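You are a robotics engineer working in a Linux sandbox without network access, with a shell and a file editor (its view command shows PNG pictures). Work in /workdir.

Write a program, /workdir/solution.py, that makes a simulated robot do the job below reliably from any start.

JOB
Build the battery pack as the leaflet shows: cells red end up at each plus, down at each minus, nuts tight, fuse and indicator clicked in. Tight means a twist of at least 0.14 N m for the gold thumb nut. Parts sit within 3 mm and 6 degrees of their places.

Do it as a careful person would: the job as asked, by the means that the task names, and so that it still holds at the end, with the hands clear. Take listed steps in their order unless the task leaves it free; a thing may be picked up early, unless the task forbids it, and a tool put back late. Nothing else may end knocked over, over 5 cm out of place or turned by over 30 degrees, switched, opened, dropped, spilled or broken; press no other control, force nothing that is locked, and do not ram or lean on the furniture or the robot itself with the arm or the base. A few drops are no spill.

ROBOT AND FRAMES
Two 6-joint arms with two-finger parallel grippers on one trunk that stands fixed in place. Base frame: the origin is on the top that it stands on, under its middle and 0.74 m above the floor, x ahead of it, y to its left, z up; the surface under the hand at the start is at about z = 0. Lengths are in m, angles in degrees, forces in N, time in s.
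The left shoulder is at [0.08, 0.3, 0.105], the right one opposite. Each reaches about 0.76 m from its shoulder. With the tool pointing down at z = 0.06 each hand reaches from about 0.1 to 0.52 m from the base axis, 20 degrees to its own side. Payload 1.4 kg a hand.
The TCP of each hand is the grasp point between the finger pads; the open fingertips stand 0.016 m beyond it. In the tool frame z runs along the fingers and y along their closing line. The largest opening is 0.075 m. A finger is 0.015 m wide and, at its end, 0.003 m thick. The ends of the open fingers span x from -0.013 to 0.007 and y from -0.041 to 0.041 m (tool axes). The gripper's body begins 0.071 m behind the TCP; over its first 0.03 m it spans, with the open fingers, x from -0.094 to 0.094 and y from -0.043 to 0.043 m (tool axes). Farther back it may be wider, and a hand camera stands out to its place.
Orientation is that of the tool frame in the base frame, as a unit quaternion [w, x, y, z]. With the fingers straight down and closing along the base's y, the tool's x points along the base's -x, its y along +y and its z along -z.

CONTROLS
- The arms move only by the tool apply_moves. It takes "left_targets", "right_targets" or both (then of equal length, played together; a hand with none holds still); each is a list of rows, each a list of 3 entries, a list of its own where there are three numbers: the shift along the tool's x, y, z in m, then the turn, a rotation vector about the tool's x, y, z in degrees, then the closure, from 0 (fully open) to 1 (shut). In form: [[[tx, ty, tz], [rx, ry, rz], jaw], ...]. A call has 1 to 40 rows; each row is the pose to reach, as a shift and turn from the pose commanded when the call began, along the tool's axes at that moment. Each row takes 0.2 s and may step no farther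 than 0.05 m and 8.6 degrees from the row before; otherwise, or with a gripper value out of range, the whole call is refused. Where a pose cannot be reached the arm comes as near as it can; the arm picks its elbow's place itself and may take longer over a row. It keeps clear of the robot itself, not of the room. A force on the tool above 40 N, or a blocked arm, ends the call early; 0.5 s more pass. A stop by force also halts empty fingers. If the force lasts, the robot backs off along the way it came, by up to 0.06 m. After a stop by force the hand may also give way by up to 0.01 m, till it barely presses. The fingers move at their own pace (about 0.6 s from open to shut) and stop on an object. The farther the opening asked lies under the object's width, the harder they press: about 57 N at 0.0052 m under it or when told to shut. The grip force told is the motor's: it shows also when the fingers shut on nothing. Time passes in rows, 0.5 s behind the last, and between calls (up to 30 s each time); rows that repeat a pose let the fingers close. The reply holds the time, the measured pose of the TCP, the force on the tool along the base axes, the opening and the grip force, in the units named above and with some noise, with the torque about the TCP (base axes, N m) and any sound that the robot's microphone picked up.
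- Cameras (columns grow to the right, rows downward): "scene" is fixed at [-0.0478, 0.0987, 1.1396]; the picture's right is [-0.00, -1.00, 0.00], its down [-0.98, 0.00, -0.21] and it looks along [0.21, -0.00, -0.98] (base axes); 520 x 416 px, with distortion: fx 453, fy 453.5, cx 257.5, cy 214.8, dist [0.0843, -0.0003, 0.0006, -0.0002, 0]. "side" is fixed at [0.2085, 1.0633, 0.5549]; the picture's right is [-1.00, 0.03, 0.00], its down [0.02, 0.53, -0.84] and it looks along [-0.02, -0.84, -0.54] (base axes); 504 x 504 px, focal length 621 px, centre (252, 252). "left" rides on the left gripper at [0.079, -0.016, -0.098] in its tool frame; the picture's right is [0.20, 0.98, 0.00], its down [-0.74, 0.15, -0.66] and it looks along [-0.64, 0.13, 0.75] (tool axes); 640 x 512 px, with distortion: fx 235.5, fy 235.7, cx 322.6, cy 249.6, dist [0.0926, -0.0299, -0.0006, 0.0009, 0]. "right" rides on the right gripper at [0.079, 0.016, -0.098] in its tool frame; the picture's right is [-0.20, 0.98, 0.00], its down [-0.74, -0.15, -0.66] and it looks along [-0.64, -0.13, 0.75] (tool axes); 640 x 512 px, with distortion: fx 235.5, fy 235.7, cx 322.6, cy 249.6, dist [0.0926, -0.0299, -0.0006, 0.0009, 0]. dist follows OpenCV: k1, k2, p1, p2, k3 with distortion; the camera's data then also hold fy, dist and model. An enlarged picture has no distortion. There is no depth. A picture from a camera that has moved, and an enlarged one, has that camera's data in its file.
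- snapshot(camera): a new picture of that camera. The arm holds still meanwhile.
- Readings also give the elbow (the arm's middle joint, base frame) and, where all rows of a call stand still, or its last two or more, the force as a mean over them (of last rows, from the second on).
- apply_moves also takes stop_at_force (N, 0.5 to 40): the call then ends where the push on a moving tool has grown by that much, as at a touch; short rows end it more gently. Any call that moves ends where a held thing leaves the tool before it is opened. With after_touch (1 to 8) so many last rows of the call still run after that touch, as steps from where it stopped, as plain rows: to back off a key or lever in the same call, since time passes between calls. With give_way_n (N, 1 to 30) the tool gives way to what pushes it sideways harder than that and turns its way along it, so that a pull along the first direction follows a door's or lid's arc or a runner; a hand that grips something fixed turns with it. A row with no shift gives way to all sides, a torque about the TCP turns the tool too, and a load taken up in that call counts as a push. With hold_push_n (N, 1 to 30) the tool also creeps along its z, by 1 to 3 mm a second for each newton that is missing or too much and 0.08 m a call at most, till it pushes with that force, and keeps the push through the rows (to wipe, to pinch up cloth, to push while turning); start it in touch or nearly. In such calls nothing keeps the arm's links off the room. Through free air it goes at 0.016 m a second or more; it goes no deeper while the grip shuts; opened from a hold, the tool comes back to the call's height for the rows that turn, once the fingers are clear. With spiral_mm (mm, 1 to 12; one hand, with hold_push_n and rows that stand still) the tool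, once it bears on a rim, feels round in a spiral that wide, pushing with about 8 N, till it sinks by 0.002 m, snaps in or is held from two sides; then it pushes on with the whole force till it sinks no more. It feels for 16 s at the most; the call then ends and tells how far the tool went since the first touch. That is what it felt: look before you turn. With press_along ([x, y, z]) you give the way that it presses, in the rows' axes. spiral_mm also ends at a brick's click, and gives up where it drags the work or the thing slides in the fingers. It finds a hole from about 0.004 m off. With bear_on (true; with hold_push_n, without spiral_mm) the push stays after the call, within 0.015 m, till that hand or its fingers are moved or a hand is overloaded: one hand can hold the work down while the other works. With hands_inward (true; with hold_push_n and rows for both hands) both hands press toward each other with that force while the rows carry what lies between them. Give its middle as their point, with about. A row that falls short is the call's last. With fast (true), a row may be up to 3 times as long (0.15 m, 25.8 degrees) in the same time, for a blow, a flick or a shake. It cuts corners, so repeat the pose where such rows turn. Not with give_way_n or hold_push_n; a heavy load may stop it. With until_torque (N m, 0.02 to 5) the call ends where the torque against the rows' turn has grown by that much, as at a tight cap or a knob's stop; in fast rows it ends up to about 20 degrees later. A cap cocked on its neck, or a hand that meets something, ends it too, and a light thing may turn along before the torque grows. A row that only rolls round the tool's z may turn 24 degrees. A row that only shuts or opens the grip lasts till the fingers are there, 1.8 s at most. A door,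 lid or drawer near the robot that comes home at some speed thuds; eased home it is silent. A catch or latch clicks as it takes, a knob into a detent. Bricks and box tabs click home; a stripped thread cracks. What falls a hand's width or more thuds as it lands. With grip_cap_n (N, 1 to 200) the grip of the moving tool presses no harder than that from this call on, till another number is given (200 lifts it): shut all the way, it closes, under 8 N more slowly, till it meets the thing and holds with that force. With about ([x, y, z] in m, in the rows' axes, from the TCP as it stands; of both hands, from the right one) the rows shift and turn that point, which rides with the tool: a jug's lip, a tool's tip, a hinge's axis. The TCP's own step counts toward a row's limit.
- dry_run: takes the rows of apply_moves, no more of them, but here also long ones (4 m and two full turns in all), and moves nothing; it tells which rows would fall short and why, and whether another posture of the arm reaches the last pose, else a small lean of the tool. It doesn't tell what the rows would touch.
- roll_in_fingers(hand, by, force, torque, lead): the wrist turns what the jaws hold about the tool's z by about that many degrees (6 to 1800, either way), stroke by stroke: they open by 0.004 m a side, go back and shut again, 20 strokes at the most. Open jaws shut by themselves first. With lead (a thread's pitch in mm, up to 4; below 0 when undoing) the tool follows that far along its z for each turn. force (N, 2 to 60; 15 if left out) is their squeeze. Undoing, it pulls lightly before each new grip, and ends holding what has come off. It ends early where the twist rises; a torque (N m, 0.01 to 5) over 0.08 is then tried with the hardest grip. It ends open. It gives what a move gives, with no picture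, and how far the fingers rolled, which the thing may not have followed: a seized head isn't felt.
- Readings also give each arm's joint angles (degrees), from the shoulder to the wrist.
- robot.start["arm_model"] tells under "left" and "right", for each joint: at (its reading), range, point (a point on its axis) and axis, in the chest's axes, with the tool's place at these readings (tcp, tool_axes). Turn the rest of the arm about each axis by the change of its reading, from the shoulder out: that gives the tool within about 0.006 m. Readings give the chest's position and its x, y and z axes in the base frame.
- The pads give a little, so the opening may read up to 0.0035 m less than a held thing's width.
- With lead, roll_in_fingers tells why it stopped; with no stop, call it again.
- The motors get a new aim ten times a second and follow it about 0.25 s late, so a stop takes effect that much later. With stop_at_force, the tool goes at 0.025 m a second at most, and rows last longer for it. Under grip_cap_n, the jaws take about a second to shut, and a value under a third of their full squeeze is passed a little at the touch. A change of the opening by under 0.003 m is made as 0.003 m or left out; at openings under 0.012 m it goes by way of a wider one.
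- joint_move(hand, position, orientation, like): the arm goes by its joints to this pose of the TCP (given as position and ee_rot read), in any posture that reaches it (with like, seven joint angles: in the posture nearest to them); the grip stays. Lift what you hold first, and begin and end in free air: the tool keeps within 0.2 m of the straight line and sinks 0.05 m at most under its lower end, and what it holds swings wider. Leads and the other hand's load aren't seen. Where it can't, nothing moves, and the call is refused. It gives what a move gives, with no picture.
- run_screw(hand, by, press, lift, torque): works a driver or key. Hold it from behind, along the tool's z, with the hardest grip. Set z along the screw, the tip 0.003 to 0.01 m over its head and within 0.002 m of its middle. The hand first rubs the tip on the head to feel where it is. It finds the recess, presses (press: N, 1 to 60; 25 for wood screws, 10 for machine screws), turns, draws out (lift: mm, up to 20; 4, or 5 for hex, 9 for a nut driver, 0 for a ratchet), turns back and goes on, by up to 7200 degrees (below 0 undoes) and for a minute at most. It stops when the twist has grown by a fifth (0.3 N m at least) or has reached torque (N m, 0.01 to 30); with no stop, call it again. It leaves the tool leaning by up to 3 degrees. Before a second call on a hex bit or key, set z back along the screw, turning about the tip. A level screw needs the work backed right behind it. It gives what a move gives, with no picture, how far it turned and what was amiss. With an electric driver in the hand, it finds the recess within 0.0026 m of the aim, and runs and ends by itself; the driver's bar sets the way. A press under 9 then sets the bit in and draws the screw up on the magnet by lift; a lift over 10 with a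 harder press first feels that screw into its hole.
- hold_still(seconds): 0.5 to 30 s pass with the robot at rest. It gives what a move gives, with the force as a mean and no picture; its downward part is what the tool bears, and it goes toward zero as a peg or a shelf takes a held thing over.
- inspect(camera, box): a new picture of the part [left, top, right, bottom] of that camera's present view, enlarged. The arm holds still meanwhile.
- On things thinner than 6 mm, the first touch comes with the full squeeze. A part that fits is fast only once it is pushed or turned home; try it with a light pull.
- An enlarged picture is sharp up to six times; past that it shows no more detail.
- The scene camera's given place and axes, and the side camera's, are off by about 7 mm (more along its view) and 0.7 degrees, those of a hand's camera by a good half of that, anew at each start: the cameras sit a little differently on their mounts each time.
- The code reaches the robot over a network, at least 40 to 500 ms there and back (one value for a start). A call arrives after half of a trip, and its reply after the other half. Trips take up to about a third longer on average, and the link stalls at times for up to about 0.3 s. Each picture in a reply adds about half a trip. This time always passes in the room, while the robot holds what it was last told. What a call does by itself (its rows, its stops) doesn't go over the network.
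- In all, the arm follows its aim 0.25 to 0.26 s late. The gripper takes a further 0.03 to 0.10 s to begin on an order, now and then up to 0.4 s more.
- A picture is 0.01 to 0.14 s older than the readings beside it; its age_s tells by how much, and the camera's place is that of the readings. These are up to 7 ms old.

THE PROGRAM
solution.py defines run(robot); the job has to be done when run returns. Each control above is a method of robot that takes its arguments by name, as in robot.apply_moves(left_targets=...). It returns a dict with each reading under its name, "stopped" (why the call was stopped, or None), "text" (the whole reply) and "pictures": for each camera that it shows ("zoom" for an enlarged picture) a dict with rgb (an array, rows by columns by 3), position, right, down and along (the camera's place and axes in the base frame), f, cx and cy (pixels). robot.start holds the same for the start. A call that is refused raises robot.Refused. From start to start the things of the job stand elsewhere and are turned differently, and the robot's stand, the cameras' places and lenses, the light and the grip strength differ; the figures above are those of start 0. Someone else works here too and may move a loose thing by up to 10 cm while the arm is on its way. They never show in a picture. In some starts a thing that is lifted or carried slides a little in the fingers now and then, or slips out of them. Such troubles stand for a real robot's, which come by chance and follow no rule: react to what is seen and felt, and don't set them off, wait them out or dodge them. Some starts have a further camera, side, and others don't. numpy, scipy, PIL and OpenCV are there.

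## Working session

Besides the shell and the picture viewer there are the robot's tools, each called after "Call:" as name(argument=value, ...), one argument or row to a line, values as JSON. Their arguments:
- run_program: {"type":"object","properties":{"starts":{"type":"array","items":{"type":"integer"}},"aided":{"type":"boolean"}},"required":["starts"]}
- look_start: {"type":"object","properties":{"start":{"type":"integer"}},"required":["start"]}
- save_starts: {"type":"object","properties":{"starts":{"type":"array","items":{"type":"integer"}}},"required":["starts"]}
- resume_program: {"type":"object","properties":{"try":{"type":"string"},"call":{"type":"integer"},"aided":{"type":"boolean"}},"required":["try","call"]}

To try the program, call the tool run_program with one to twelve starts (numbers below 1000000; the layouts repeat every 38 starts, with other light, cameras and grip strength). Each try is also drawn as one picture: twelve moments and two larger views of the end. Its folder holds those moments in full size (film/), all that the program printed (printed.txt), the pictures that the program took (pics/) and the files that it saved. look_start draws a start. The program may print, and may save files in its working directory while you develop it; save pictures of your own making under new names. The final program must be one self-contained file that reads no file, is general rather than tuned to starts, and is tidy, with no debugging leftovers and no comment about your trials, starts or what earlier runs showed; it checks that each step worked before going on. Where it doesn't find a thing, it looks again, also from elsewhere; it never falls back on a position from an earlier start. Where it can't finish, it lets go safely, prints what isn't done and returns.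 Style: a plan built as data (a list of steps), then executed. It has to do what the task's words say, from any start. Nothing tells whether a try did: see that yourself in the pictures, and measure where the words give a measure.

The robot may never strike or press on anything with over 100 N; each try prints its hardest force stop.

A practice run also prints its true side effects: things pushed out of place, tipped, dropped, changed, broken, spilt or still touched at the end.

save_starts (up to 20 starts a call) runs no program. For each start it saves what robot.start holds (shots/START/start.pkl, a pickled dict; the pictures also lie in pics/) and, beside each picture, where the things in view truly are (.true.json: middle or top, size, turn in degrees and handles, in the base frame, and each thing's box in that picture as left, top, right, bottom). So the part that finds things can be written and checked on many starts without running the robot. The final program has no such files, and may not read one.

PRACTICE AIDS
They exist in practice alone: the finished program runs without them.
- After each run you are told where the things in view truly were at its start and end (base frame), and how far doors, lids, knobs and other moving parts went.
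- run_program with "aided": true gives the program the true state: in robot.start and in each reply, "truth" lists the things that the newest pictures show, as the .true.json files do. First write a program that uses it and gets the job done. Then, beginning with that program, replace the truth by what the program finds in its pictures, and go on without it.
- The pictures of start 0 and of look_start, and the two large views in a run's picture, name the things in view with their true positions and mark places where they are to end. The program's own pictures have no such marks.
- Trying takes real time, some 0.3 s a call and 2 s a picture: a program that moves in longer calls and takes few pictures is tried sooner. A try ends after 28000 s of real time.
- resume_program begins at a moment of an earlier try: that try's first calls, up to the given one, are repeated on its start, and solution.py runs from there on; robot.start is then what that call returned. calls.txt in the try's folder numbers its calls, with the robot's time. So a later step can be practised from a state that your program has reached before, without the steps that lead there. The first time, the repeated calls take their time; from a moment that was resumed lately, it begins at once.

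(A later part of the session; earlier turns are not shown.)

```bash
cd /workdir && cat src/c_parts.py src/d_belief.py
```

```text
from functools import lru_cache

from b_sight import *

# ------------------------------------------------------ the parts (mm)

POCKETS = [-57.5, -34.5, -11.5, 11.5, 34.5, 57.5]
STUDS = [-82.0, 82.0]
PLATE_TOP, POCKET_RIM, POST_TOP, STUD_TOP = 8.0, 22.0, 48.0, 92.0
CELL_LENGTH, BRIDGE_HEIGHT = 65.0, 10.0
FUSE_X, FUSE_PINS, INDICATOR_X, INDICATOR_PLUG = -36.0, 7.0, 30.0, 6.0
FULL_OPENING = 0.075


def at(x, y, z, R=np.eye(3)):
    return pose(np.array([x, y, z]) * MM, R)


def plus_sign(x, y, z, length, width):
    a, b = length / 2, width / 2
    return [[x + i, y + j, z] for i, j in ((a, b), (b, b), (b, a), (-b, a), (-b, b), (-a, b),
                                           (-a, -b), (-b, -b), (-b, -a), (b, -a), (b, -b), (a, -b))]


class Grip:
    """A way to hold a part: the tool's pose in the part's frame, and the width between the pads."""

    def __init__(self, T, width, depth, cost=0.0):
        self.T, self.width, self.depth, self.cost = T, width, depth, cost


def pinch(point, yaw, tilt, width, cost=0.0, depth=8.0):
    """The grip at a point of a part, with the fingertips so deep beyond it."""
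    return Grip(at(*point, rot(Z, yaw) @ rot(Y, tilt) @ DOWN) @ at(0, 0, depth - 16), width * MM, depth * MM, cost)


class Kind:
    """A sort of thing: its shape, the turns that leave it the same, how it can be held and how it can lie."""

    def __init__(self, name, shape, same_after=360, grips=(), lying=((X, 0),)):
        self.name, self.shape, self.grips = name, shape, list(grips)
        self.round = same_after < 90
        self.twins = spin(Z, np.arange(0, 360, same_after))
        self.skin = np.vstack([solid.skin(0.006) for solid in shape.solids]) if grips else None
        self.rests = []
        for axis, deg in lying:
            R = rot(axis, deg)
            self.rests.append(pose(-np.r_[(R @ shape.middle)[:2], (shape.corners @ R[2]).min()], R))


def base_kind():
    solids = [block(0, 0, 2.1, PLATE_TOP - 0.1, 196, 68, "dark", 5, 0.7),
              block(0, 0, PLATE_TOP, POCKET_RIM, 139.8, 27.7, "any"),
              block(-88, -22, PLATE_TOP, 17.8, 15.7, 15.7, "red", 1.5, 0.5)]
    for x in STUDS:
        solids += [turned(x, 0, [(PLATE_TOP, 6), (POST_TOP, 6)], "gold", 6),
                   turned(x, 0, [(POST_TOP, 3), (STUD_TOP - 2, 3), (STUD_TOP, 1.9)], "any", 16)]
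    mouths = [ring(x, 0, POCKET_RIM, 10.6) for x in POCKETS]
    marks = [Mark(mouth, "dark") for mouth in mouths]
    marks += [Mark(ring(x, 0, PLATE_TOP + 0.1, 5), "bright", mouth) for x, mouth in zip(POCKETS, mouths)]
    marks += [Mark(plus_sign(x, -24, PLATE_TOP, 12.4, 3.15), "red") for x in POCKETS[::2]]
    marks += [Mark(oblong(x, -24, PLATE_TOP, 12.4, 3.2), "bright") for x in POCKETS[1::2]]
    return Kind("base", Shape(solids, marks + [Mark(ring(-88, -22, 17.9, 3.5), "bright")]))


def cell_kind():
    shape = Shape([turned(0, 0, [(0, 8.2), (0.8, 9), (52, 9)], "teal", 32),
                   turned(0, 0, [(52, 9.03), (64.2, 9.03), (CELL_LENGTH, 8.2)], "red", 32)],
                  [Mark(ring(0, 0, CELL_LENGTH, 3.95), "any")])
    grips = [pinch((0, 0, z), 0, axial + tilt, 18, abs(tilt) / 30)
             for z, axial in ((57.5, 0), (7.5, 180)) for tilt in (0, 15, -15, 30, -30, 45, -45)]
    grips += [pinch((0, 0, 32.5), 0, tilt, 18, 0.5 + abs(abs(tilt) - 90) / 60)
              for tilt in (90, -90, 60, -60, 120, -120)]
    return Kind("cell", shape, 15, grips, [(X, 0), (X, 180), (X, 90)])


def bar_grips(yaws, tilts):
    return [pinch((x, 0, 5.5), yaw, tilt, 30, abs(x) / 50 + abs(90 - abs(90 - abs(tilt))) / 30, 4.0 - 2.5 * abs(math.sin(math.radians(tilt))))
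            for x in (0, -25, 25, -45, 45, -72, 72) for yaw in yaws for tilt in tilts]


BAR_TILTS = (0, 15, -15, 30, -30, 45, -45, 60)


def spacer_kind():
    holes = [(x, 9.85) for x in POCKETS] + [(x, 3.9) for x in STUDS]
    marks = [Mark(ring(x, 0, 0, r), "hole", ring(x, 0, 7.3, r)) for x, r in holes]
    return Kind("spacer", Shape([block(0, 0, 0, 8, 184, 30, "yellow", 4.2, 0.5)], marks), 180, bar_grips([0], BAR_TILTS))


def bridge_kind():
    top = BRIDGE_HEIGHT
    solids = [block(0, 0, 0, top, 184, 30, "any", 4, 0.4), block(-64, 0, 0, top + 0.1, 15.7, 30.1, "red")]
    marks = [Mark(ring(x, 0, top - 0.8, 3.6), "dark") for x in STUDS]
    marks += [Mark(oblong(FUSE_X + dx, 0, top - 0.8, 6.4, 2.1), "dark") for dx in (-6, 6)]
    marks += [Mark(oblong(INDICATOR_X, 5, top - 0.8, 12.4, 5.3), "dark")]
    grips = bar_grips([0, 180], BAR_TILTS + (180, 150, -150))
    return Kind("bridge", Shape(solids, marks), 360, grips, [(X, 0), (X, 180)])


def nut_kind():
    shape = Shape([turned(0, 0, [(4.5, 10.26), (13, 10.26)], "gold"), turned(0, 0, [(0, 6.5), (4.5, 6.5)], "gold")],
                  [Mark(ring(0, 0, 13, 4.0), "dark")])
    grips = [pinch((0, 0, 8.5), 0, axial + tilt, 20.8, abs(tilt) / 15, 5 - abs(tilt) / 15)
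             for axial in (0, 180) for tilt in (0, 10, -10, 20, -20, 30, -30, 45, -45)]
    grips += [pinch((0, 0, 8.5), 0, tilt, 20.8, 4, 2) for tilt in (65, -65, 90, -90, 115, -115)]
    return Kind("nut", shape, 15, grips, [(X, 0), (X, 180), (X, 90), (X, 50)])


def fuse_kind():
    solids = [block(0, 0, FUSE_PINS, 21.5, 23.8, 8.4, "orange"), block(0, 0, 21.5, 24, 25.6, 9.5, "orange")]
    solids += [Solid(np.vstack([oblong(x, 0, FUSE_PINS, 5, 1.8), oblong(x, 0, 0.8, 5, 1.8), oblong(x, 0, 0, 3.4, 0.9)]),
                     "any") for x in (-6, 6)]
    grips = [pinch((0, 0, 15), 90, sign * tilt, 24.5, abs(tilt) / 45, 6 if tilt < 30 else -0.5 if sign < 0 else 0.5)
             for tilt in (0, 20, 40, 47, 55, 62, 70, 80, 90, 100, 112, 125) for sign in (1, -1) if tilt or sign > 0]
    return Kind("fuse", Shape(solids), 180, grips, [(X, 88), (Y, 90), (X, 180)])


def indicator_kind():
    plug = Solid(np.vstack([oblong(0, 5, INDICATOR_PLUG, 12, 4.9), oblong(0, 5, 0.8, 12, 4.9), oblong(0, 5, 0, 11, 4)]), "dark")
    solids = [block(0, 0, INDICATOR_PLUG + 0.2, 20, 36, 21.9, "blue", 2, 0.6), plug]
    marks = [Mark(oblong(0, 2.2, 20.2, 30, 13), "dark"), Mark(ring(12, -7.4, 20.6, 2.0), "bright")]
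    grips = [pinch((0, 0, 14), yaw, tilt, 36, abs(90 - abs(90 - abs(tilt))) / 30, 5 - 3 * abs(math.sin(math.radians(tilt))))
             for yaw in (90, -90) for tilt in (0, 15, -15, 30, -30, 45, -45, 60, -60, 90, -90, 135, -135, 180)]
    return Kind("indicator", Shape(solids, marks), 360, grips, [(X, 23), (X, 180), (X, 90), (X, -90)])


BASE, CELL, SPACER, BRIDGE = base_kind(), cell_kind(), spacer_kind(), bridge_kind()
NUT, FUSE, INDICATOR = nut_kind(), fuse_kind(), indicator_kind()

# A finger's cross-sections: z, its far x, its near x, its thickness.
FINGER = [(16.4, -4.5, 6.5, 3.1), (-10, -30, 6.5, 6.85), (-42, -56, 7, 18.4), (-62, -90, 8, 26)]
CAMERA_MOUNTS = {"left": at(78.65, -16.25, -97.55, rot_of(np.radians([-34.37, -27.96, 74.69]))),
                 "right": at(78.6, 16.3, -98.45, rot_of(np.radians([-29.50, -36.25, 96.79])))}


@lru_cache(maxsize=None)
def hand_shape(side, opening):
    """The gripper in its tool frame for an opening in mm: fingertips first, then finger blades, then the rest."""
    def section(sign, z, far, near, thick):
        y = opening / 2 + 0.035 * (16 - max(z, -42))
        return [[far, sign * y, z], [near, sign * y, z], [near, sign * (y + thick), z], [far + thick, sign * (y + thick), z]]

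    solids = [Solid(section(sign, *upper) + section(sign, *lower), "dark" if k < 2 else "none")
              for k, (upper, lower) in enumerate(zip(FINGER, FINGER[1:])) for sign in (-1, 1)]
    y = CAMERA_MOUNTS[side][1, 3] / MM
    return Shape(solids + [block(-44, 0, -90, -62, 104, max(86, opening + 52), "none"),
                           turned(-44, 0, [(-170, 32), (-90, 32)], "none", 12), block(-82, 0, -112, -88, 28, 40, "none"),
                           block(80, y, -118, -92, 26, 26, "none"), block(28, y / 2, -128, -106, 84, 30, "none")])


@lru_cache(maxsize=None)
def hand_skin(side, opening):
    """Points on the gripper, and the room that each should be given."""
    sizes = [(3.5, 0.0)] * 2 + [(7, 1.5)] * 2 + [(13, 5.0)] * 7
    skins = [(solid.skin(spacing * MM), room * MM) for solid, (spacing, room) in zip(hand_shape(side, opening).solids, sizes)]
    return np.vstack([p for p, _ in skins]), np.concatenate([np.full(len(p), room) for p, room in skins])
from c_parts import *

# ------------------------------------------- what is known, and how well

class Frame:
    """A pose, and how each unknown of the belief nudges it."""

    def __init__(self, T, J):
        self.T, self.J = T, J

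    def __matmul__(self, other):
        return Frame(self.T @ other.T, adjoint(inv(other.T)) @ self.J + other.J)

    def inverse(self):
        return Frame(inv(self.T), -adjoint(self.T) @ self.J)


class Belief:
    """One Kalman filter over the arms' faults and the poses of cameras and things."""

    def __init__(self):
        self.P = np.zeros((0, 0))
        self.members = []

    def join(self, member, spread):
        first = len(self.P)
        self.P = block_diag(self.P, spread)
        self.members.append(member)
        return slice(first, len(self.P))

    def spread(self, frame):
        return frame.J @ self.P @ frame.J.T

    def fade(self, place, kept, fresh):
        self.P[place] *= kept
        self.P[:, place] *= kept
        self.P[place, place] += fresh

    def surprise(self, frame, fit):
        """How many standard deviations a fit would drag the belief."""
        S = self.spread(frame)
        y = np.linalg.solve(np.eye(6) + fit.information @ S, fit.pull - fit.information @ offset(fit.T, frame.T))
        return math.sqrt(max(y @ S @ y, 0))

    def learn(self, relation, fit):
        """Take in a fit of the frame that relation() gives."""
        total = np.zeros(len(self.P))
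        for _ in range(3):
            frame = relation()
            PJ = self.P @ frame.J.T
            gain = PJ @ np.linalg.inv(np.eye(6) + fit.information @ frame.J @ PJ)
            step = gain @ (fit.pull - fit.information @ (offset(fit.T, frame.T) - frame.J @ total)) - total
            for member in self.members:
                member.correct(step[member.place])
            total += step
        self.P -= gain @ fit.information @ PJ.T
        self.P = (self.P + self.P.T) / 2


class Body:
    """Something with an uncertain pose, on the table or riding on a parent."""

    def __init__(self, belief, T, spread, parent=None):
        self.belief, self.T, self.parent = belief, T, parent
        self.place = belief.join(self, spread)

    @property
    def pose(self):
        return self.T if self.parent is None else self.parent.pose @ self.T

    def frame(self):
        J = np.zeros((6, len(self.belief.P)))
        J[:, self.place] = np.eye(6)
        return Frame(self.T, J) if self.parent is None else self.parent.frame() @ Frame(self.T, J)

    def correct(self, step):
        self.T = nudge(self.T, step)

    def loosen(self, spread):
        self.belief.fade(self.place, 1.0, spread)

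    def reset(self, T, spread, parent=None):
        self.T, self.parent = T, parent
        self.belief.fade(self.place, 0.0, spread)

    def attach(self, parent):
        """Ride on another parent from now on, keeping what is known."""
        own = self.frame() if parent is None else parent.frame().inverse() @ self.frame()
        A = np.eye(len(self.belief.P))
        A[self.place] = own.J
        self.belief.P = A @ self.belief.P @ A.T
        self.T, self.parent = own.T, parent


class Thing(Body):
    def __init__(self, belief, kind, T, spread, parent=None):
        super().__init__(belief, T, spread, parent)
        self.kind, self.shape = kind, kind.shape
        self.fitted = False


class Linkage:
    """Where an arm's tool truly is, for what its motors read."""

    MOUNT, ZERO, SAG, PLAY, TIP, SLACK = (slice(k, k + 6) for k in range(0, 36, 6))
    SLACK_SPREAD = spread_of(0.35, 0.1)
    PLAY_WIDTH = 0.16

    def __init__(self, belief, chain):
        self.belief, self.chain = belief, chain
        self.faults = np.zeros(36)
        self.faults[self.SAG] = [0, 0.02, 0.02, 0.4, 0.4, 0.2]
        self.faults[self.PLAY][0] = 0.15
        joints = np.r_[2, 1.5, 2, 2.5, 2, 2, 0, 0.06, 0.08, 0.4, 0.4, 0.4, 0.08, 0.04, 0.04, 0.06, 0.08, 0.1]
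        self.place = belief.join(self, block_diag(spread_of((12, 12, 8), 1.0), np.diag(joints ** 2),
                                                  spread_of(2.0, 0.4), self.SLACK_SPREAD))
        self.q, self.lag = None, np.zeros(6)

    def correct(self, step):
        self.faults += step

    def moved_to(self, q):
        """Follow a new reading: the gears' play trails the motion, and what no fault explains changes with it."""
        if self.q is not None:
            self.lag = np.clip(self.lag + (q - self.q) / self.PLAY_WIDTH, -1, 1)
            way = np.abs(q - self.q).max()
            kept = math.exp(-way / 40 - min(way, 0.3) / 6)
            self.faults[self.SLACK] *= kept
            self.belief.fade(slice(self.place.stop - 6, self.place.stop), kept, (1 - kept ** 2) * self.SLACK_SPREAD)
        self.q = q

    def ends(self, faults):
        """The true poses of the arm's foot and of the tool on its flange."""
        def step(v):
            return pose(v[..., :3], Rotation.from_rotvec(v[..., 3:]).as_matrix())

        foot = pose(self.chain.foot)
        return foot @ step(faults[..., self.MOUNT]) @ inv(foot), step(faults[..., self.TIP] + faults[..., self.SLACK])

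    def bend(self, q, faults, lag):
        return faults[..., self.ZERO] + faults[..., self.SAG] * self.chain.loads(q) - faults[..., self.PLAY] * lag

    def posture(self, q, faults=None):
        """The true joint places and tool pose for readings."""
        faults = self.faults if faults is None else faults
        mount, tip = self.ends(faults)
        joints, T = self.chain.links(q + self.bend(q, faults, self.lag))
        return joints @ np.swapaxes(mount[..., :3, :3], -1, -2) + mount[..., None, :3, 3], mount @ T @ tip

    def readings_for(self, T):
        """The readings at which the tool is truly at the poses T."""
        mount, tip = self.ends(self.faults)
        true = self.chain.solve(inv(mount) @ T @ inv(tip))
        q = true - self.bend(true - self.faults[self.ZERO], self.faults, self.lag)
        q = true - self.bend(q, self.faults, self.lag)
        lag = np.where(np.abs(q - self.q) > 0.04, np.sign(q - self.q), self.lag)
        return q + self.faults[self.PLAY] * (lag - self.lag)

    @property
    def pose(self):
        return self.posture(self.q)[1]

    def frame(self):
        T = self.pose
        D = inv(T) @ self.posture(self.q, self.faults + 1e-6 * np.eye(36))[1]
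        J = np.zeros((6, len(self.belief.P)))
        J[:, self.place] = np.c_[D[:, :3, 3], D[:, 2, 1], D[:, 0, 2], D[:, 1, 0]].T / 1e-6
        return Frame(T, J)
```

```bash
cd /workdir && cat src/e_arm.py src/f_bench.py
```

```text
from d_belief import *

# -------------------------------------------------------------------- arms

ROW_SHIFT, ROW_TURN, ROWS_PER_CALL = 0.045, 8.2, 40


class Trouble(Exception):
    """A step did not go as it should."""


class Arm(Linkage):
    def __init__(self, robot, belief, side):
        start = robot.start
        super().__init__(belief, Chain(start["arm_model"][side], np.array(start["chest position"])))
        self.robot, self.side = robot, side
        self.camera = Body(belief, CAMERA_MOUNTS[side], spread_of(4.0, 0.45), self)
        self.held, self.grip = None, None
        self.trim = np.zeros(6)
        self.read(start)
        self.aim, self.aim_known = self.chain.tool(self.q), False
        self.jaw = float(np.clip(1 - self.width / FULL_OPENING, 0, 1))

    def read(self, reply):
        w, x, y, z = reply[self.side + "_ee_rot"]
        T = pose(reply[self.side + "_position"], Rotation.from_quat([x, y, z, w]).as_matrix())
        self.moved_to(self.chain.solve(T))
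        self.width = reply[self.side + "_gripper_width"]
        self.force = np.array(reply[self.side + "_force"], float)
        self.torque = np.array(reply[self.side + "_torque"], float)
        self.reply = reply

    @property
    def opening(self):
        return int(round(self.width / MM))

    def call(self, control, **arguments):
        """Use a control after which the pose that the motors aim at is only roughly known."""
        self.read(getattr(self.robot, control)(**arguments))
        self.aim, self.aim_known = self.chain.tool(self.q + self.trim), False
        return self.reply

    def rows(self, aims):
        back = inv(self.aim)
        return [[D[:3, 3].tolist(), np.degrees(vec_of(D[:3, :3])).tolist(), self.jaw] for D in (back @ T for T in aims)]

    def follow(self, aims, **options):
        """Command the motors through poses, one a row."""
        aims = list(aims)
        while aims:
            count = 1
            while count < min(len(aims), ROWS_PER_CALL) and gap(self.aim, aims[count])[1] < 150:
                count += 1
            reply = self.robot.apply_moves(**{self.side + "_targets": self.rows(aims[:count])}, **options)
            self.read(reply)
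            self.aim, aims = aims[count - 1], aims[count:]
            short = [text for key, text in reply.items() if "out of reach" in key]
            if reply["stopped"] or short:
                self.aim, self.aim_known = self.chain.tool(self.q + self.trim), False
                raise Trouble(f"the {self.side} arm was stopped: {reply['stopped'] or short[0]}")

    def take_aim(self):
        """In free air: make sure of the pose that the motors aim at."""
        if not self.aim_known:
            limits = self.chain.limits
            q = np.clip(self.q, limits[:, 0] + 1, limits[:, 1] - 1)
            T = self.chain.tool(q)
            x, y, z, w = Rotation.from_matrix(T[:3, :3]).as_quat()
            self.read(self.robot.joint_move(hand=self.side, position=T[:3, 3].tolist(), orientation=[w, x, y, z],
                                            like=self.reply[self.side + "_joint angles"]))
            self.aim, self.aim_known, self.trim = T, True, np.zeros(6)

    def aim_for(self, T):
        limits = self.chain.limits
        return self.chain.tool(np.clip(self.readings_for(T) + self.trim, limits[:, 0] + 0.3, limits[:, 1] - 0.3))

    def line(self, aim, step):
        far, turn = gap(self.aim, aim)
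        count = max(math.ceil(far / step), math.ceil(turn / min(ROW_TURN, 400 * step + 1)), 1)
        return [blend(self.aim, aim, (k + 1) / count) for k in range(count)]

    def glide(self, T, step=0.012):
        """Move the tool straight to the true pose T, by that step a row."""
        self.follow(self.line(self.aim_for(T), step))

    def miss(self, T, points):
        """How far points that ride with the tool are from where they would be at T, mostly sideways."""
        return float(np.linalg.norm((carry(self.pose, points) - carry(T, points)) * [1, 1, 0.6], axis=1).max())

    def settle(self, T, points=((0, 0, 0.01),), within=0.0005, tries=5):
        """Lean on the joints' friction till the tool is at T."""
        for _ in range(tries):
            if self.miss(T, points) < within:
                break
            self.trim = np.clip(self.trim + 0.8 * (self.readings_for(T) - self.q), -2.5, 2.5)
            self.glide(T)
        return self.miss(T, points)

    def set_jaws(self, opening, **options):
        self.jaw = float(np.clip(1 - opening / FULL_OPENING, 0, 1))
        self.follow([self.aim], **options)

    def rest(self, seconds=0.5):
        self.read(self.robot.hold_still(seconds=seconds))
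from e_arm import *

# --------------------------------------------- the bench: room and routes

FAR = 0.03
JOINT_ROOM = 2.0
POLE = Shape([turned(0, 0, [(0, 45), (95, 45)], "none", 10),
              Solid(np.vstack([ring(0, 0, 90, 28, 8), ring(-190, 0, 620, 28, 8)]), "none")])
TURRET = Shape([turned(0, 0, [(0, 44), (70, 44)], "none", 10), block(0, 0, 0, 5, 76, 204, "none")])
LINK_RADII = [0.042, 0.036, 0.034]


def ball_chain(joints, count=(7, 7, 3)):
    """Balls along an arm's upper arm, forearm and wrist: their middles and radii."""
    middles = [joints[..., k:k + 1, :] + np.linspace(0, 1, n)[:, None] * (joints[..., k + 1:k + 2, :] - joints[..., k:k + 1, :])
               for k, n in enumerate(count)]
    return np.concatenate(middles, -2), np.repeat(LINK_RADII, count)


def nearest(points, radii, obstacles):
    """For each batch of balls (first axis), its least room from the obstacles, up to FAR."""
    room = np.full(len(points), FAR)
    low, high = points.min(1), points.max(1)
    reach = FAR + float(np.max(radii))
    for shape, T in obstacles:
        middle, half = carry(T, shape.middle), np.abs(T[:3, :3]) @ shape.half + reach
        near = ((low < middle + half) & (high > middle - half)).all(1)
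        if near.any():
            d = shape.distance(carry(inv(T), points[near].reshape(-1, 3)), reach).reshape(-1, points.shape[1])
            room[near] = np.minimum(room[near], (d - radii).min(1))
    return room


def from_balls(points, radii, middles, sizes):
    d2 = (points ** 2).sum(-1)[..., None] - 2 * points @ np.swapaxes(middles, -1, -2) + (middles ** 2).sum(-1)[..., None, :]
    return ((np.sqrt(np.maximum(d2, 0)) - sizes).min(-1) - radii).min(-1)


def spread_over(T, points):
    return points @ np.swapaxes(T[:, :3, :3], 1, 2) + T[:, None, :3, 3]


class Bench:
    """The arms, the things round them, and the room between them."""

    def __init__(self, robot):
        self.robot = robot
        self.belief = Belief()
        self.arms = [Arm(robot, self.belief, side) for side in ("left", "right")]
        self.things = []
        self.furniture = [(POLE, pose())]
        self.rng = np.random.default_rng(0)

    def other(self, arm):
        return self.arms[arm is self.arms[0]]

    def add(self, kind, T, spread):
        self.things.append(Thing(self.belief, kind, T, spread))
        return self.things[-1]

    def obstacles(self, without=()):
        feet = [(TURRET, arm.ends(arm.faults)[0] @ pose(arm.chain.foot)) for arm in self.arms]
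        return self.furniture + feet + [(thing.shape, thing.pose) for thing in self.things if thing not in without]

    def room(self, arm, q, opening, obstacles, load=None, mate=None):
        """The least room (m) round an arm at each of the readings q.

        load is the kind and pose of a part in its tool, mate the other arm's readings and opening."""
        joints, T = arm.posture(np.atleast_2d(q))
        skin, margins = hand_skin(arm.side, opening)
        if load is not None:
            skin = np.vstack([skin, carry(load[1], load[0].skin)])
            margins = np.r_[margins, np.zeros(len(load[0].skin))]
        points = spread_over(T, skin)
        balls, radii = ball_chain(joints)
        rooms = [(points[..., 2] - margins).min(1), from_balls(points[:, ::4], margins[::4], balls[:, :7], radii[:7]) + 0.004]
        if mate is not None:
            other = self.other(arm)
            its_joints, its_tool = other.posture(mate[0])
            obstacles = obstacles + [(hand_shape(other.side, mate[1]), its_tool)]
            its_balls = ball_chain(its_joints)
            rooms += [from_balls(points[:, ::4], margins[::4] + 0.006, *its_balls), from_balls(balls, radii + 0.01, *its_balls)]
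        rooms += [nearest(points, margins, obstacles), nearest(balls[:, 3:], radii[3:] + 0.006, obstacles)]
        return np.min(rooms, 0)

    def own_room(self, arm, q, opening):
        load = None if arm.held is None else (arm.held.kind, arm.held.T)
        other = self.other(arm)
        return self.room(arm, q, opening, self.obstacles([arm.held]), load, (other.q, other.opening))

    def leg(self, arm, a, b):
        """Readings at short steps from a to b."""
        T = arm.chain.tool(np.linspace(a, b, 5))
        length = sum(max(far / 0.012, turn / 4.0) for far, turn in map(gap, T, T[1:]))
        return np.linspace(a, b, math.ceil(length) + 2)

    def routes(self, arm, start, goal):
        """Chains of readings from start to goal, the plain ones first."""
        def raised(q, by):
            return q + by * np.array([0, -1, 0.12, 0.25, 0, 0])

        lifts = (0, 3, 7, 12, 20, 30)
        for a, b in sorted(((a, b) for a in lifts for b in lifts), key=lambda ab: sum(ab) + 0.3 * abs(ab[0] - ab[1])):
            yield [start, raised(start, a), raised(goal, b), goal]
        for _ in range(250):
            a, b = self.rng.choice(lifts, 2)
            via = start + self.rng.uniform(0.2, 0.8, 6) * (goal - start)
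            via[1:4] = self.rng.uniform([-45, 70, 30], [15, 125, 85])
            first, last = (raised(q, by) + self.rng.normal(0, by / 4, 6) for q, by in ((start, a), (goal, b)))
            yield [start, first, via, last, goal]

    def route(self, arm, goal, opening, wanted=0.016):
        """Readings from here to the goal that keep clear of everything, and the room at each."""
        ends = np.array([arm.q, goal])
        tips, rooms = arm.chain.tool(ends), self.own_room(arm, ends, opening)
        legs, limits = {}, arm.chain.limits

        def slack(a, b):
            key = a.tobytes() + b.tobytes()
            if key not in legs:
                q = self.leg(arm, a, b)
                T, room = arm.chain.tool(q), self.own_room(arm, q, opening)
                way = np.linalg.norm(
                    (T[:, None, :3] - tips[:, :3]) * [0.04, 0.04, 0.04, 1], axis=(2, 3))
                need = np.minimum((np.minimum(rooms, wanted) - 0.0015 + 0.15 * way).min(1), wanted)
                legs[key] = (q, room, (room - need).min())
            return legs[key]

        best = (-np.inf, None)
        for chain in self.routes(arm, arm.q, goal):
            chain[1:-1] = [np.clip(q, limits[:, 0] + JOINT_ROOM, limits[:, 1] - JOINT_ROOM) if np.abs(q - end).max() > 1e-9 else end
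                           for q, end in zip(chain[1:-1], [chain[0]] * (len(chain) - 3) + [chain[-1]])]
            pairs = [(a, b) for a, b in zip(chain, chain[1:]) if a is not b]
            least = np.inf
            for a, b in sorted(pairs, key=lambda ab: np.abs(ab[0] - ab[1]).max()):
                least = min(least, slack(a, b)[2])
                if least <= best[0]:
                    break
            else:
                best = (least, [slack(a, b) for a, b in pairs])
                if least >= 0:
                    break
        if best[0] < -0.007:
            raise Trouble(f"no clear way for the {arm.side} arm")
        return best[1]

    def travel(self, arm, goal, opening=None):
        """Take an arm to the readings goal by a clear way, slowly where there is little room."""
        arm.take_aim()
        wide = arm.opening if opening is None else int(round(opening / MM))
        aims = [arm.aim]
        legs = self.route(arm, goal, max(wide, arm.opening) if arm.held is None and wide < arm.opening - 25 else wide)
        for q, room, _ in legs:
            T = arm.chain.tool(q)
            pace = np.clip(1.6 * np.minimum(room[1:], room[:-1]), 0.012, ROW_SHIFT)
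            rows = np.r_[0, np.cumsum([max(far / step, turn / min(ROW_TURN, 350 * step))
                                       for (far, turn), step in zip(map(gap, T, T[1:]), pace)])]
            share = np.interp(np.linspace(0, rows[-1], math.ceil(rows[-1] + 1e-6) + 1), rows, np.linspace(0, 1, len(q)))
            for s in share[1:]:
                aim = arm.chain.tool(q[0] + s * (q[-1] - q[0]))
                far, turn = gap(aims[-1], aim)
                aims += ([blend(aims[-1], aim, 0.5)] if far > 0.049 or turn > 8.5 else []) + [aim]
        if opening is not None:
            arm.jaw = float(np.clip(1 - opening / FULL_OPENING, 0, 1))
        arm.trim = np.zeros(6)
        arm.follow(aims[1:])
```

```bash
cd /workdir && cat src/g_eyes.py src/h_plan.py
```

```text
from f_bench import *

# ------------------------------------------------------------------ looking

FINEST = 5000.0
GOOD_FIT = 0.6


def tempered(fit, shape):
    """A fit with the trust taken out that small errors of the shape and the lens don't allow."""
    ray = carry(fit.T, shape.middle)
    ray_own = fit.T[:3, :3].T @ unit(ray)
    floor = spread_of(0.1, 0.06 + 0.006 / shape.radius)
    floor[:3, :3] += np.outer(ray_own, ray_own) * (np.linalg.norm(ray) * 0.00008 / shape.radius) ** 2
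    A = adjoint(pose(shape.middle))
    keep = np.linalg.inv(np.eye(6) + fit.information @ A @ floor @ A.T)
    information = keep @ fit.information
    return Fit(fit.T, (information + information.T) / 2, keep @ fit.pull, fit.score, fit.count)


class Eyes:
    """Takes pictures and tells the belief what they show."""

    def __init__(self, bench):
        self.bench, self.robot, self.belief = bench, bench.robot, bench.belief
        self.cameras = {arm.side: arm.camera for arm in bench.arms}
        self.lenses = {name: View(picture) for name, picture in self.robot.start["pictures"].items()}
        for name, view in self.lenses.items():
            if name not in self.cameras:
                self.cameras[name] = Body(self.belief, view.told, spread_of((7, 7, 12), 0.7))

    def picture(self, name, box=None):
        if box is None:
            view = View(self.robot.snapshot(camera=name)["pictures"][name])
        else:
            view = View(self.robot.inspect(camera=name, box=box)["pictures"]["zoom"])
        for arm in self.bench.arms:
            if arm.side == name:
                arm.moved_to(arm.chain.solve(view.told @ inv(CAMERA_MOUNTS[name])))
        view.name, view.pose = name, self.cameras[name].pose
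        return view

    def close_up(self, name, points, margin=0.008):
        """A picture of the part of a camera's view that holds the points."""
        lens = self.lenses[name]
        local = carry(inv(self.cameras[name].pose), points)
        uv = np.clip(lens.pixels(local), 0, lens.size - 1)
        per_metre = lens.f[0] / max(np.median(local[:, 2]), 0.05)
        share = ((np.ptp(uv, axis=0) + 2 * margin * per_metre) / lens.size).max()
        size = lens.size * max(share, per_metre / FINEST, 1 / 6)
        if share > 0.9:
            return self.picture(name)
        corner = np.clip((uv.min(0) + uv.max(0) - size) / 2, 0, lens.size - 1 - size)
        return self.picture(name, [int(v) for v in np.r_[corner, corner + size]])

    def hiders(self, name, thing=None):
        """What may stand between a camera and a thing, in the camera's frame."""
        back = inv(self.cameras[name].pose)
        found = [(other.shape, back @ other.pose, 0.0012) for other in self.bench.things
                 if other is not thing and (thing is None or gap(other.pose, thing.pose)[0] < 0.3)]
        for arm in self.bench.arms:
            hand = hand_shape(arm.side, arm.opening)
            found.append((Shape(hand.solids[:8]) if arm.side == name else hand, back @ arm.pose, 0.0015))
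        return found

    def fit(self, view, thing, extra):
        frame = self.cameras[view.name].frame().inverse() @ thing.frame()
        fit = fit_shape(view, thing.shape, frame.T, self.belief.spread(frame) + extra, self.hiders(view.name, thing))
        return frame, tempered(fit, thing.shape)

    def measure(self, view, thing, doubts):
        """Find a thing in a picture; if it isn't where it was, allow for each of the doubts in turn."""
        camera = self.cameras[view.name]
        best = None
        for doubt in doubts:
            frame, fit = self.fit(view, thing, doubt)
            if best is None or fit.score > best[1].score + 0.04:
                best = (frame, fit, doubt)
            if fit.score > 0.8:
                break
        frame, fit, doubt = best
        if fit.score < GOOD_FIT or fit.count < 25:
            return fit
        if self.belief.surprise(frame, fit) > 4.5:
            thing.loosen(doubt)
        self.belief.learn(lambda: camera.frame().inverse() @ thing.frame(), fit)
        view.pose = camera.pose
        return fit

    def check_fingers(self, arm):
        """Find where a hand's camera sits, from the fingers in its picture."""
        hand = hand_shape(arm.side, 75)
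        view = self.close_up(arm.side, carry(arm.pose, [[0, -0.055, -0.012], [0, 0.055, -0.012], [0, 0, 0.02]]))
        tips = Shape(hand.solids[:4] + [block(-20, 0, -70, -36, 90, 140, "none")])

        def relation():
            return arm.camera.frame().inverse() @ arm.frame()

        fit = fit_shape(view, tips, relation().T, self.belief.spread(relation()))
        if fit.score > GOOD_FIT:
            self.belief.learn(relation, tempered(fit, Shape(hand.solids[:2])))
        return fit
import heapq
import itertools

from g_eyes import *

# ------------------------------------------------- which hand holds it how

JAW_SPARE = 0.016
HOVER, AIR_BACK = 0.035, 0.04
EXCHANGE_COST = 5.0


def in_mm(length):
    return int(round(length / MM))


def strain(room):
    """The cost of coming so near a joint's limit (degrees)."""
    return np.where(room > JOINT_ROOM, np.maximum(9 - room, 0) ** 2 / 25 + 0.2 / (1 + np.abs(room) / 10), np.inf)


def crowding(room):
    """The cost of having so little room (m)."""
    return np.where(room > -0.0012, (np.maximum(0.005 - room, 0) / 0.003) ** 2, np.inf)


def backed(T, way):
    return T @ pose((0, 0, -way))


def raised(T, way):
    return shifted(T, way * Z)


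class Hold:
    """An arm's grip on a part that is at a place; grasp is the tool's pose in the part's frame."""

    def __init__(self, arm, grip, place, twin, cost):
        self.arm, self.grip, self.place, self.twin, self.cost = arm, grip, place, twin, cost
        self.grasp = twin @ grip.T
        self.tool = place @ self.grasp
        self.opening = grip.width + JAW_SPARE
        self.in_air = False


class Planner:
    """Finds the holds by which a part gets from where it is to its seat, changing hands or grips if it must."""

    def __init__(self, bench, thing, free_spots):
        self.bench, self.thing, self.kind = bench, thing, thing.kind
        self.obstacles = bench.obstacles([thing])
        self.free_spots = free_spots
        self.banks, self.tables = {}, {}

    def strains(self, arm, grip, places, away, way):
        """For each place and twin of the part, the strain of holding it there and going so far away."""
        tools = places[:, None] @ self.kind.twins @ grip.T
        cost = np.full(tools.shape[:2], np.inf)
        near = arm.chain.room(arm.chain.solve(tools)) > -7
        if near.any():
            q = arm.readings_for(np.stack([tools[near], away(tools[near], way)]))
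            cost[near] = strain(arm.chain.room(q).min(0)) + np.abs(q[0, :, 5]) / 600
        return cost

    def crowded(self, hold, lift):
        """The cost of the want of room to take a part up from a place, or to put it there."""
        arm, room = hold.arm, self.bench.room
        q = arm.readings_for(np.array([raised(hold.tool, h) for h in (0, 0.012, 0.026, lift)]))
        least = room(arm, q, in_mm(hold.opening), self.obstacles + [(self.kind.shape, hold.place)]).min()
        if least > -0.0012:
            least = min(least, room(arm, q[:1], in_mm(hold.grip.width), self.obstacles)[0],
                        room(arm, q[-1:], in_mm(hold.grip.width), self.obstacles, (self.kind, inv(hold.grasp)))[0] + 0.003)
        return float(crowding(least))

    def hold_at(self, arm, grip, place, lift):
        """The best of an arm's holds with one grip at a place."""
        cost = self.strains(arm, grip, place[None], raised, lift)[0]
        best = None
        for k in np.argsort(cost):
            if cost[k] >= (best.cost if best else np.inf):
                break
            hold = Hold(arm, grip, place, self.kind.twins[k], cost[k])
            hold.cost += self.crowded(hold, lift)
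            if hold.cost < (best.cost if best else np.inf):
                best = hold
        return best

    def bank(self, where):
        """Places at which the part may change hands."""
        if where not in self.banks:
            rng = self.bench.rng
            if where == "air":
                count = 12000 // len(self.kind.twins) + 600
                middles = rng.uniform([0.16, -0.14, 0.11], [0.42, 0.14, 0.26], (count, 3))
                places = pose(middles, Rotation.random(count, rng).as_matrix()) @ pose(-self.kind.shape.middle)
            else:
                rest = min(self.kind.rests, key=lambda rest: angle(rest[2, :3], self.thing.pose[2, :3]))
                if self.kind is CELL and abs(rest[2, 2]) < 0.5:
                    rest = self.kind.rests[0]
                yaws = [0] if self.kind.round else range(0, 360 // len(self.kind.twins), 20)
                places = np.array([flat(x, y, 0, yaw) @ rest for x, y in self.free_spots(self.kind) for yaw in yaws])
            self.banks[where] = places.reshape(-1, 4, 4)
        return self.banks[where]

    def table(self, where, arm, grip):
        key = (where, arm, grip)
        if key not in self.tables:
            away, way = (backed, AIR_BACK) if where == "air" else (raised, HOVER)
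            self.tables[key] = self.strains(arm, grip, self.bank(where), away, way)
        return self.tables[key]

    def on_table(self, giver, taker):
        """The holds for standing the part on a free spot and taking it anew."""
        cost = self.table("table", *giver).min(1, initial=np.inf) + self.table("table", *taker).min(1, initial=np.inf)
        best = (np.inf, None, None)
        for k in np.argsort(cost)[:6]:
            if cost[k] + 0.3 < best[0]:
                put = self.hold_at(*giver, self.bank("table")[k], HOVER)
                take = put and self.hold_at(*taker, self.bank("table")[k], HOVER)
                if take and put.cost + take.cost < best[0]:
                    best = (put.cost + take.cost, put, take)
        return best

    def hands_apart(self, giver, taker):
        """For each twin of the taker's grip, the cost of the want of room between the hands and round the part."""
        (first, held), (second, grip) = giver, taker
        tools = self.kind.twins @ grip.T
        least = np.inf
        for shut, wide in ((held.width, grip.width + JAW_SPARE), (held.width + JAW_SPARE, grip.width)):
            skin, margins = hand_skin(second.side, in_mm(wide))
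            others = [(hand_shape(first.side, in_mm(shut)), held.T)] + [(self.kind.shape, pose())] * (wide > grip.width)
            least = np.minimum(least, nearest(spread_over(tools, skin), margins, others) - 0.002)
        return crowding(least)

    def in_air(self, giver, taker):
        """The holds for passing the part from hand to hand."""
        best = (np.inf, None, None)
        apart = self.hands_apart(giver, taker)
        if np.isinf(apart).all():
            return best
        twins, count = self.kind.twins, len(self.kind.twins)
        gives, takes = self.table("air", *giver), self.table("air", *taker)
        useful = np.flatnonzero(np.isfinite(gives.min(1) + takes.min(1)))
        cost = gives[useful, :, None] + takes[useful, None, :] + apart[(np.arange(count) - np.arange(count)[:, None]) % count]
        cost += 4 * self.bank("air")[useful, 2, 3][:, None, None]
        pairs = cost.reshape(len(useful), count * count)
        for k in np.argsort(pairs.min(1))[:12]:
            i, j = divmod(pairs[k].argmin(), count)
            if pairs[k].min() + 0.3 < best[0]:
                place = self.bank("air")[useful[k]] @ twins[i]
                give, take = Hold(*giver, place, twins[0], 0), Hold(*taker, place, twins[(j - i) % count], 0)
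                total = pairs[k].min() + self.crowded_in_air(give, take)
                best = min(best, (total, give, take), key=lambda option: option[0])
        return best

    def crowded_in_air(self, give, take):
        q = [hold.arm.readings_for(np.array([hold.tool, backed(hold.tool, AIR_BACK)])) for hold in (give, take)]
        least = np.inf
        for hold, own, mate, theirs in ((give, q[0], take, q[1]), (take, q[1], give, q[0])):
            wide, load = in_mm(hold.opening), (self.kind, inv(hold.grasp))
            least = min(least, self.bench.room(hold.arm, own, wide, self.obstacles, load).min() - 0.012,
                        self.bench.room(hold.arm, own, wide, [], None, (theirs[0], in_mm(mate.grip.width))).min())
        return float(crowding(least))

    def chain(self, seat, lift, grips_to_seat):
        """The cheapest holds, in turn, from where the part is to the seat: taken, then given up and taken anew, then seated."""
        arms, thing = self.bench.arms, self.thing
        holder = thing.parent if isinstance(thing.parent, Arm) else None
        nodes = [(arm, grip) for arm in arms for grip in self.kind.grips]
        if holder:
            own = Grip(inv(thing.T), holder.grip.width, holder.grip.depth, holder.grip.cost)
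            starts = [Hold(holder, own, thing.pose, np.eye(4), 0.0)]
        else:
            starts = [hold for hold in (self.hold_at(*node, thing.pose, HOVER) for node in nodes) if hold]
        last = nodes + [(holder, own)] if holder else nodes
        ends = {node: self.hold_at(*node, seat, lift) for node in last if grips_to_seat(node[1])}
        ends = {node: hold for node, hold in ends.items() if hold}
        if not starts or not ends:
            raise Trouble(f"no hand can {'seat' if starts else 'take'} the {self.kind.name}")
        least = min(hold.cost + node[1].cost for node, hold in ends.items())

        def to_go(node):
            return min(ends[node].cost if node in ends else np.inf, EXCHANGE_COST + least)

        order = itertools.count()
        queue = [(hold.cost + hold.grip.cost + to_go((hold.arm, hold.grip)), next(order), hold.cost + hold.grip.cost, [hold], None)
                 for hold in starts]
        heapq.heapify(queue)
        reached, tried, best = set(), 0, (np.inf, None)
        while queue and queue[0][0] + tried / 60 < best[0] and tried < 1500:
            _, _, cost, holds, coming = heapq.heappop(queue)
            node = (holds[-1].arm, holds[-1].grip)
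            if coming is None and node not in reached:
                reached.add(node)
                if node in ends and cost + ends[node].cost < best[0]:
                    best = (cost + ends[node].cost, holds + [ends[node]])
                for other in nodes if len(holds) < 7 else ():
                    for way in (self.in_air,) * (other[0] is not node[0]) + (self.on_table,):
                        rough = cost + EXCHANGE_COST + other[1].cost + 0.5
                        heapq.heappush(queue, (rough + to_go(other), next(order), cost, holds, (way, other)))
            elif coming is not None and coming[1] not in reached:
                way, other = coming
                extra, give, take = way(node, other)
                tried += 1
                if take:
                    give.in_air = way == self.in_air
                    cost += EXCHANGE_COST + other[1].cost + extra
                    heapq.heappush(queue, (cost + to_go(other), next(order), cost, holds + [give, take], None))
        self.tried = tried
        if best[1] is None:
            raise Trouble(f"no way was found to bring the {self.kind.name} to its seat")
        self.total = best[0]
        return best[1]
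```

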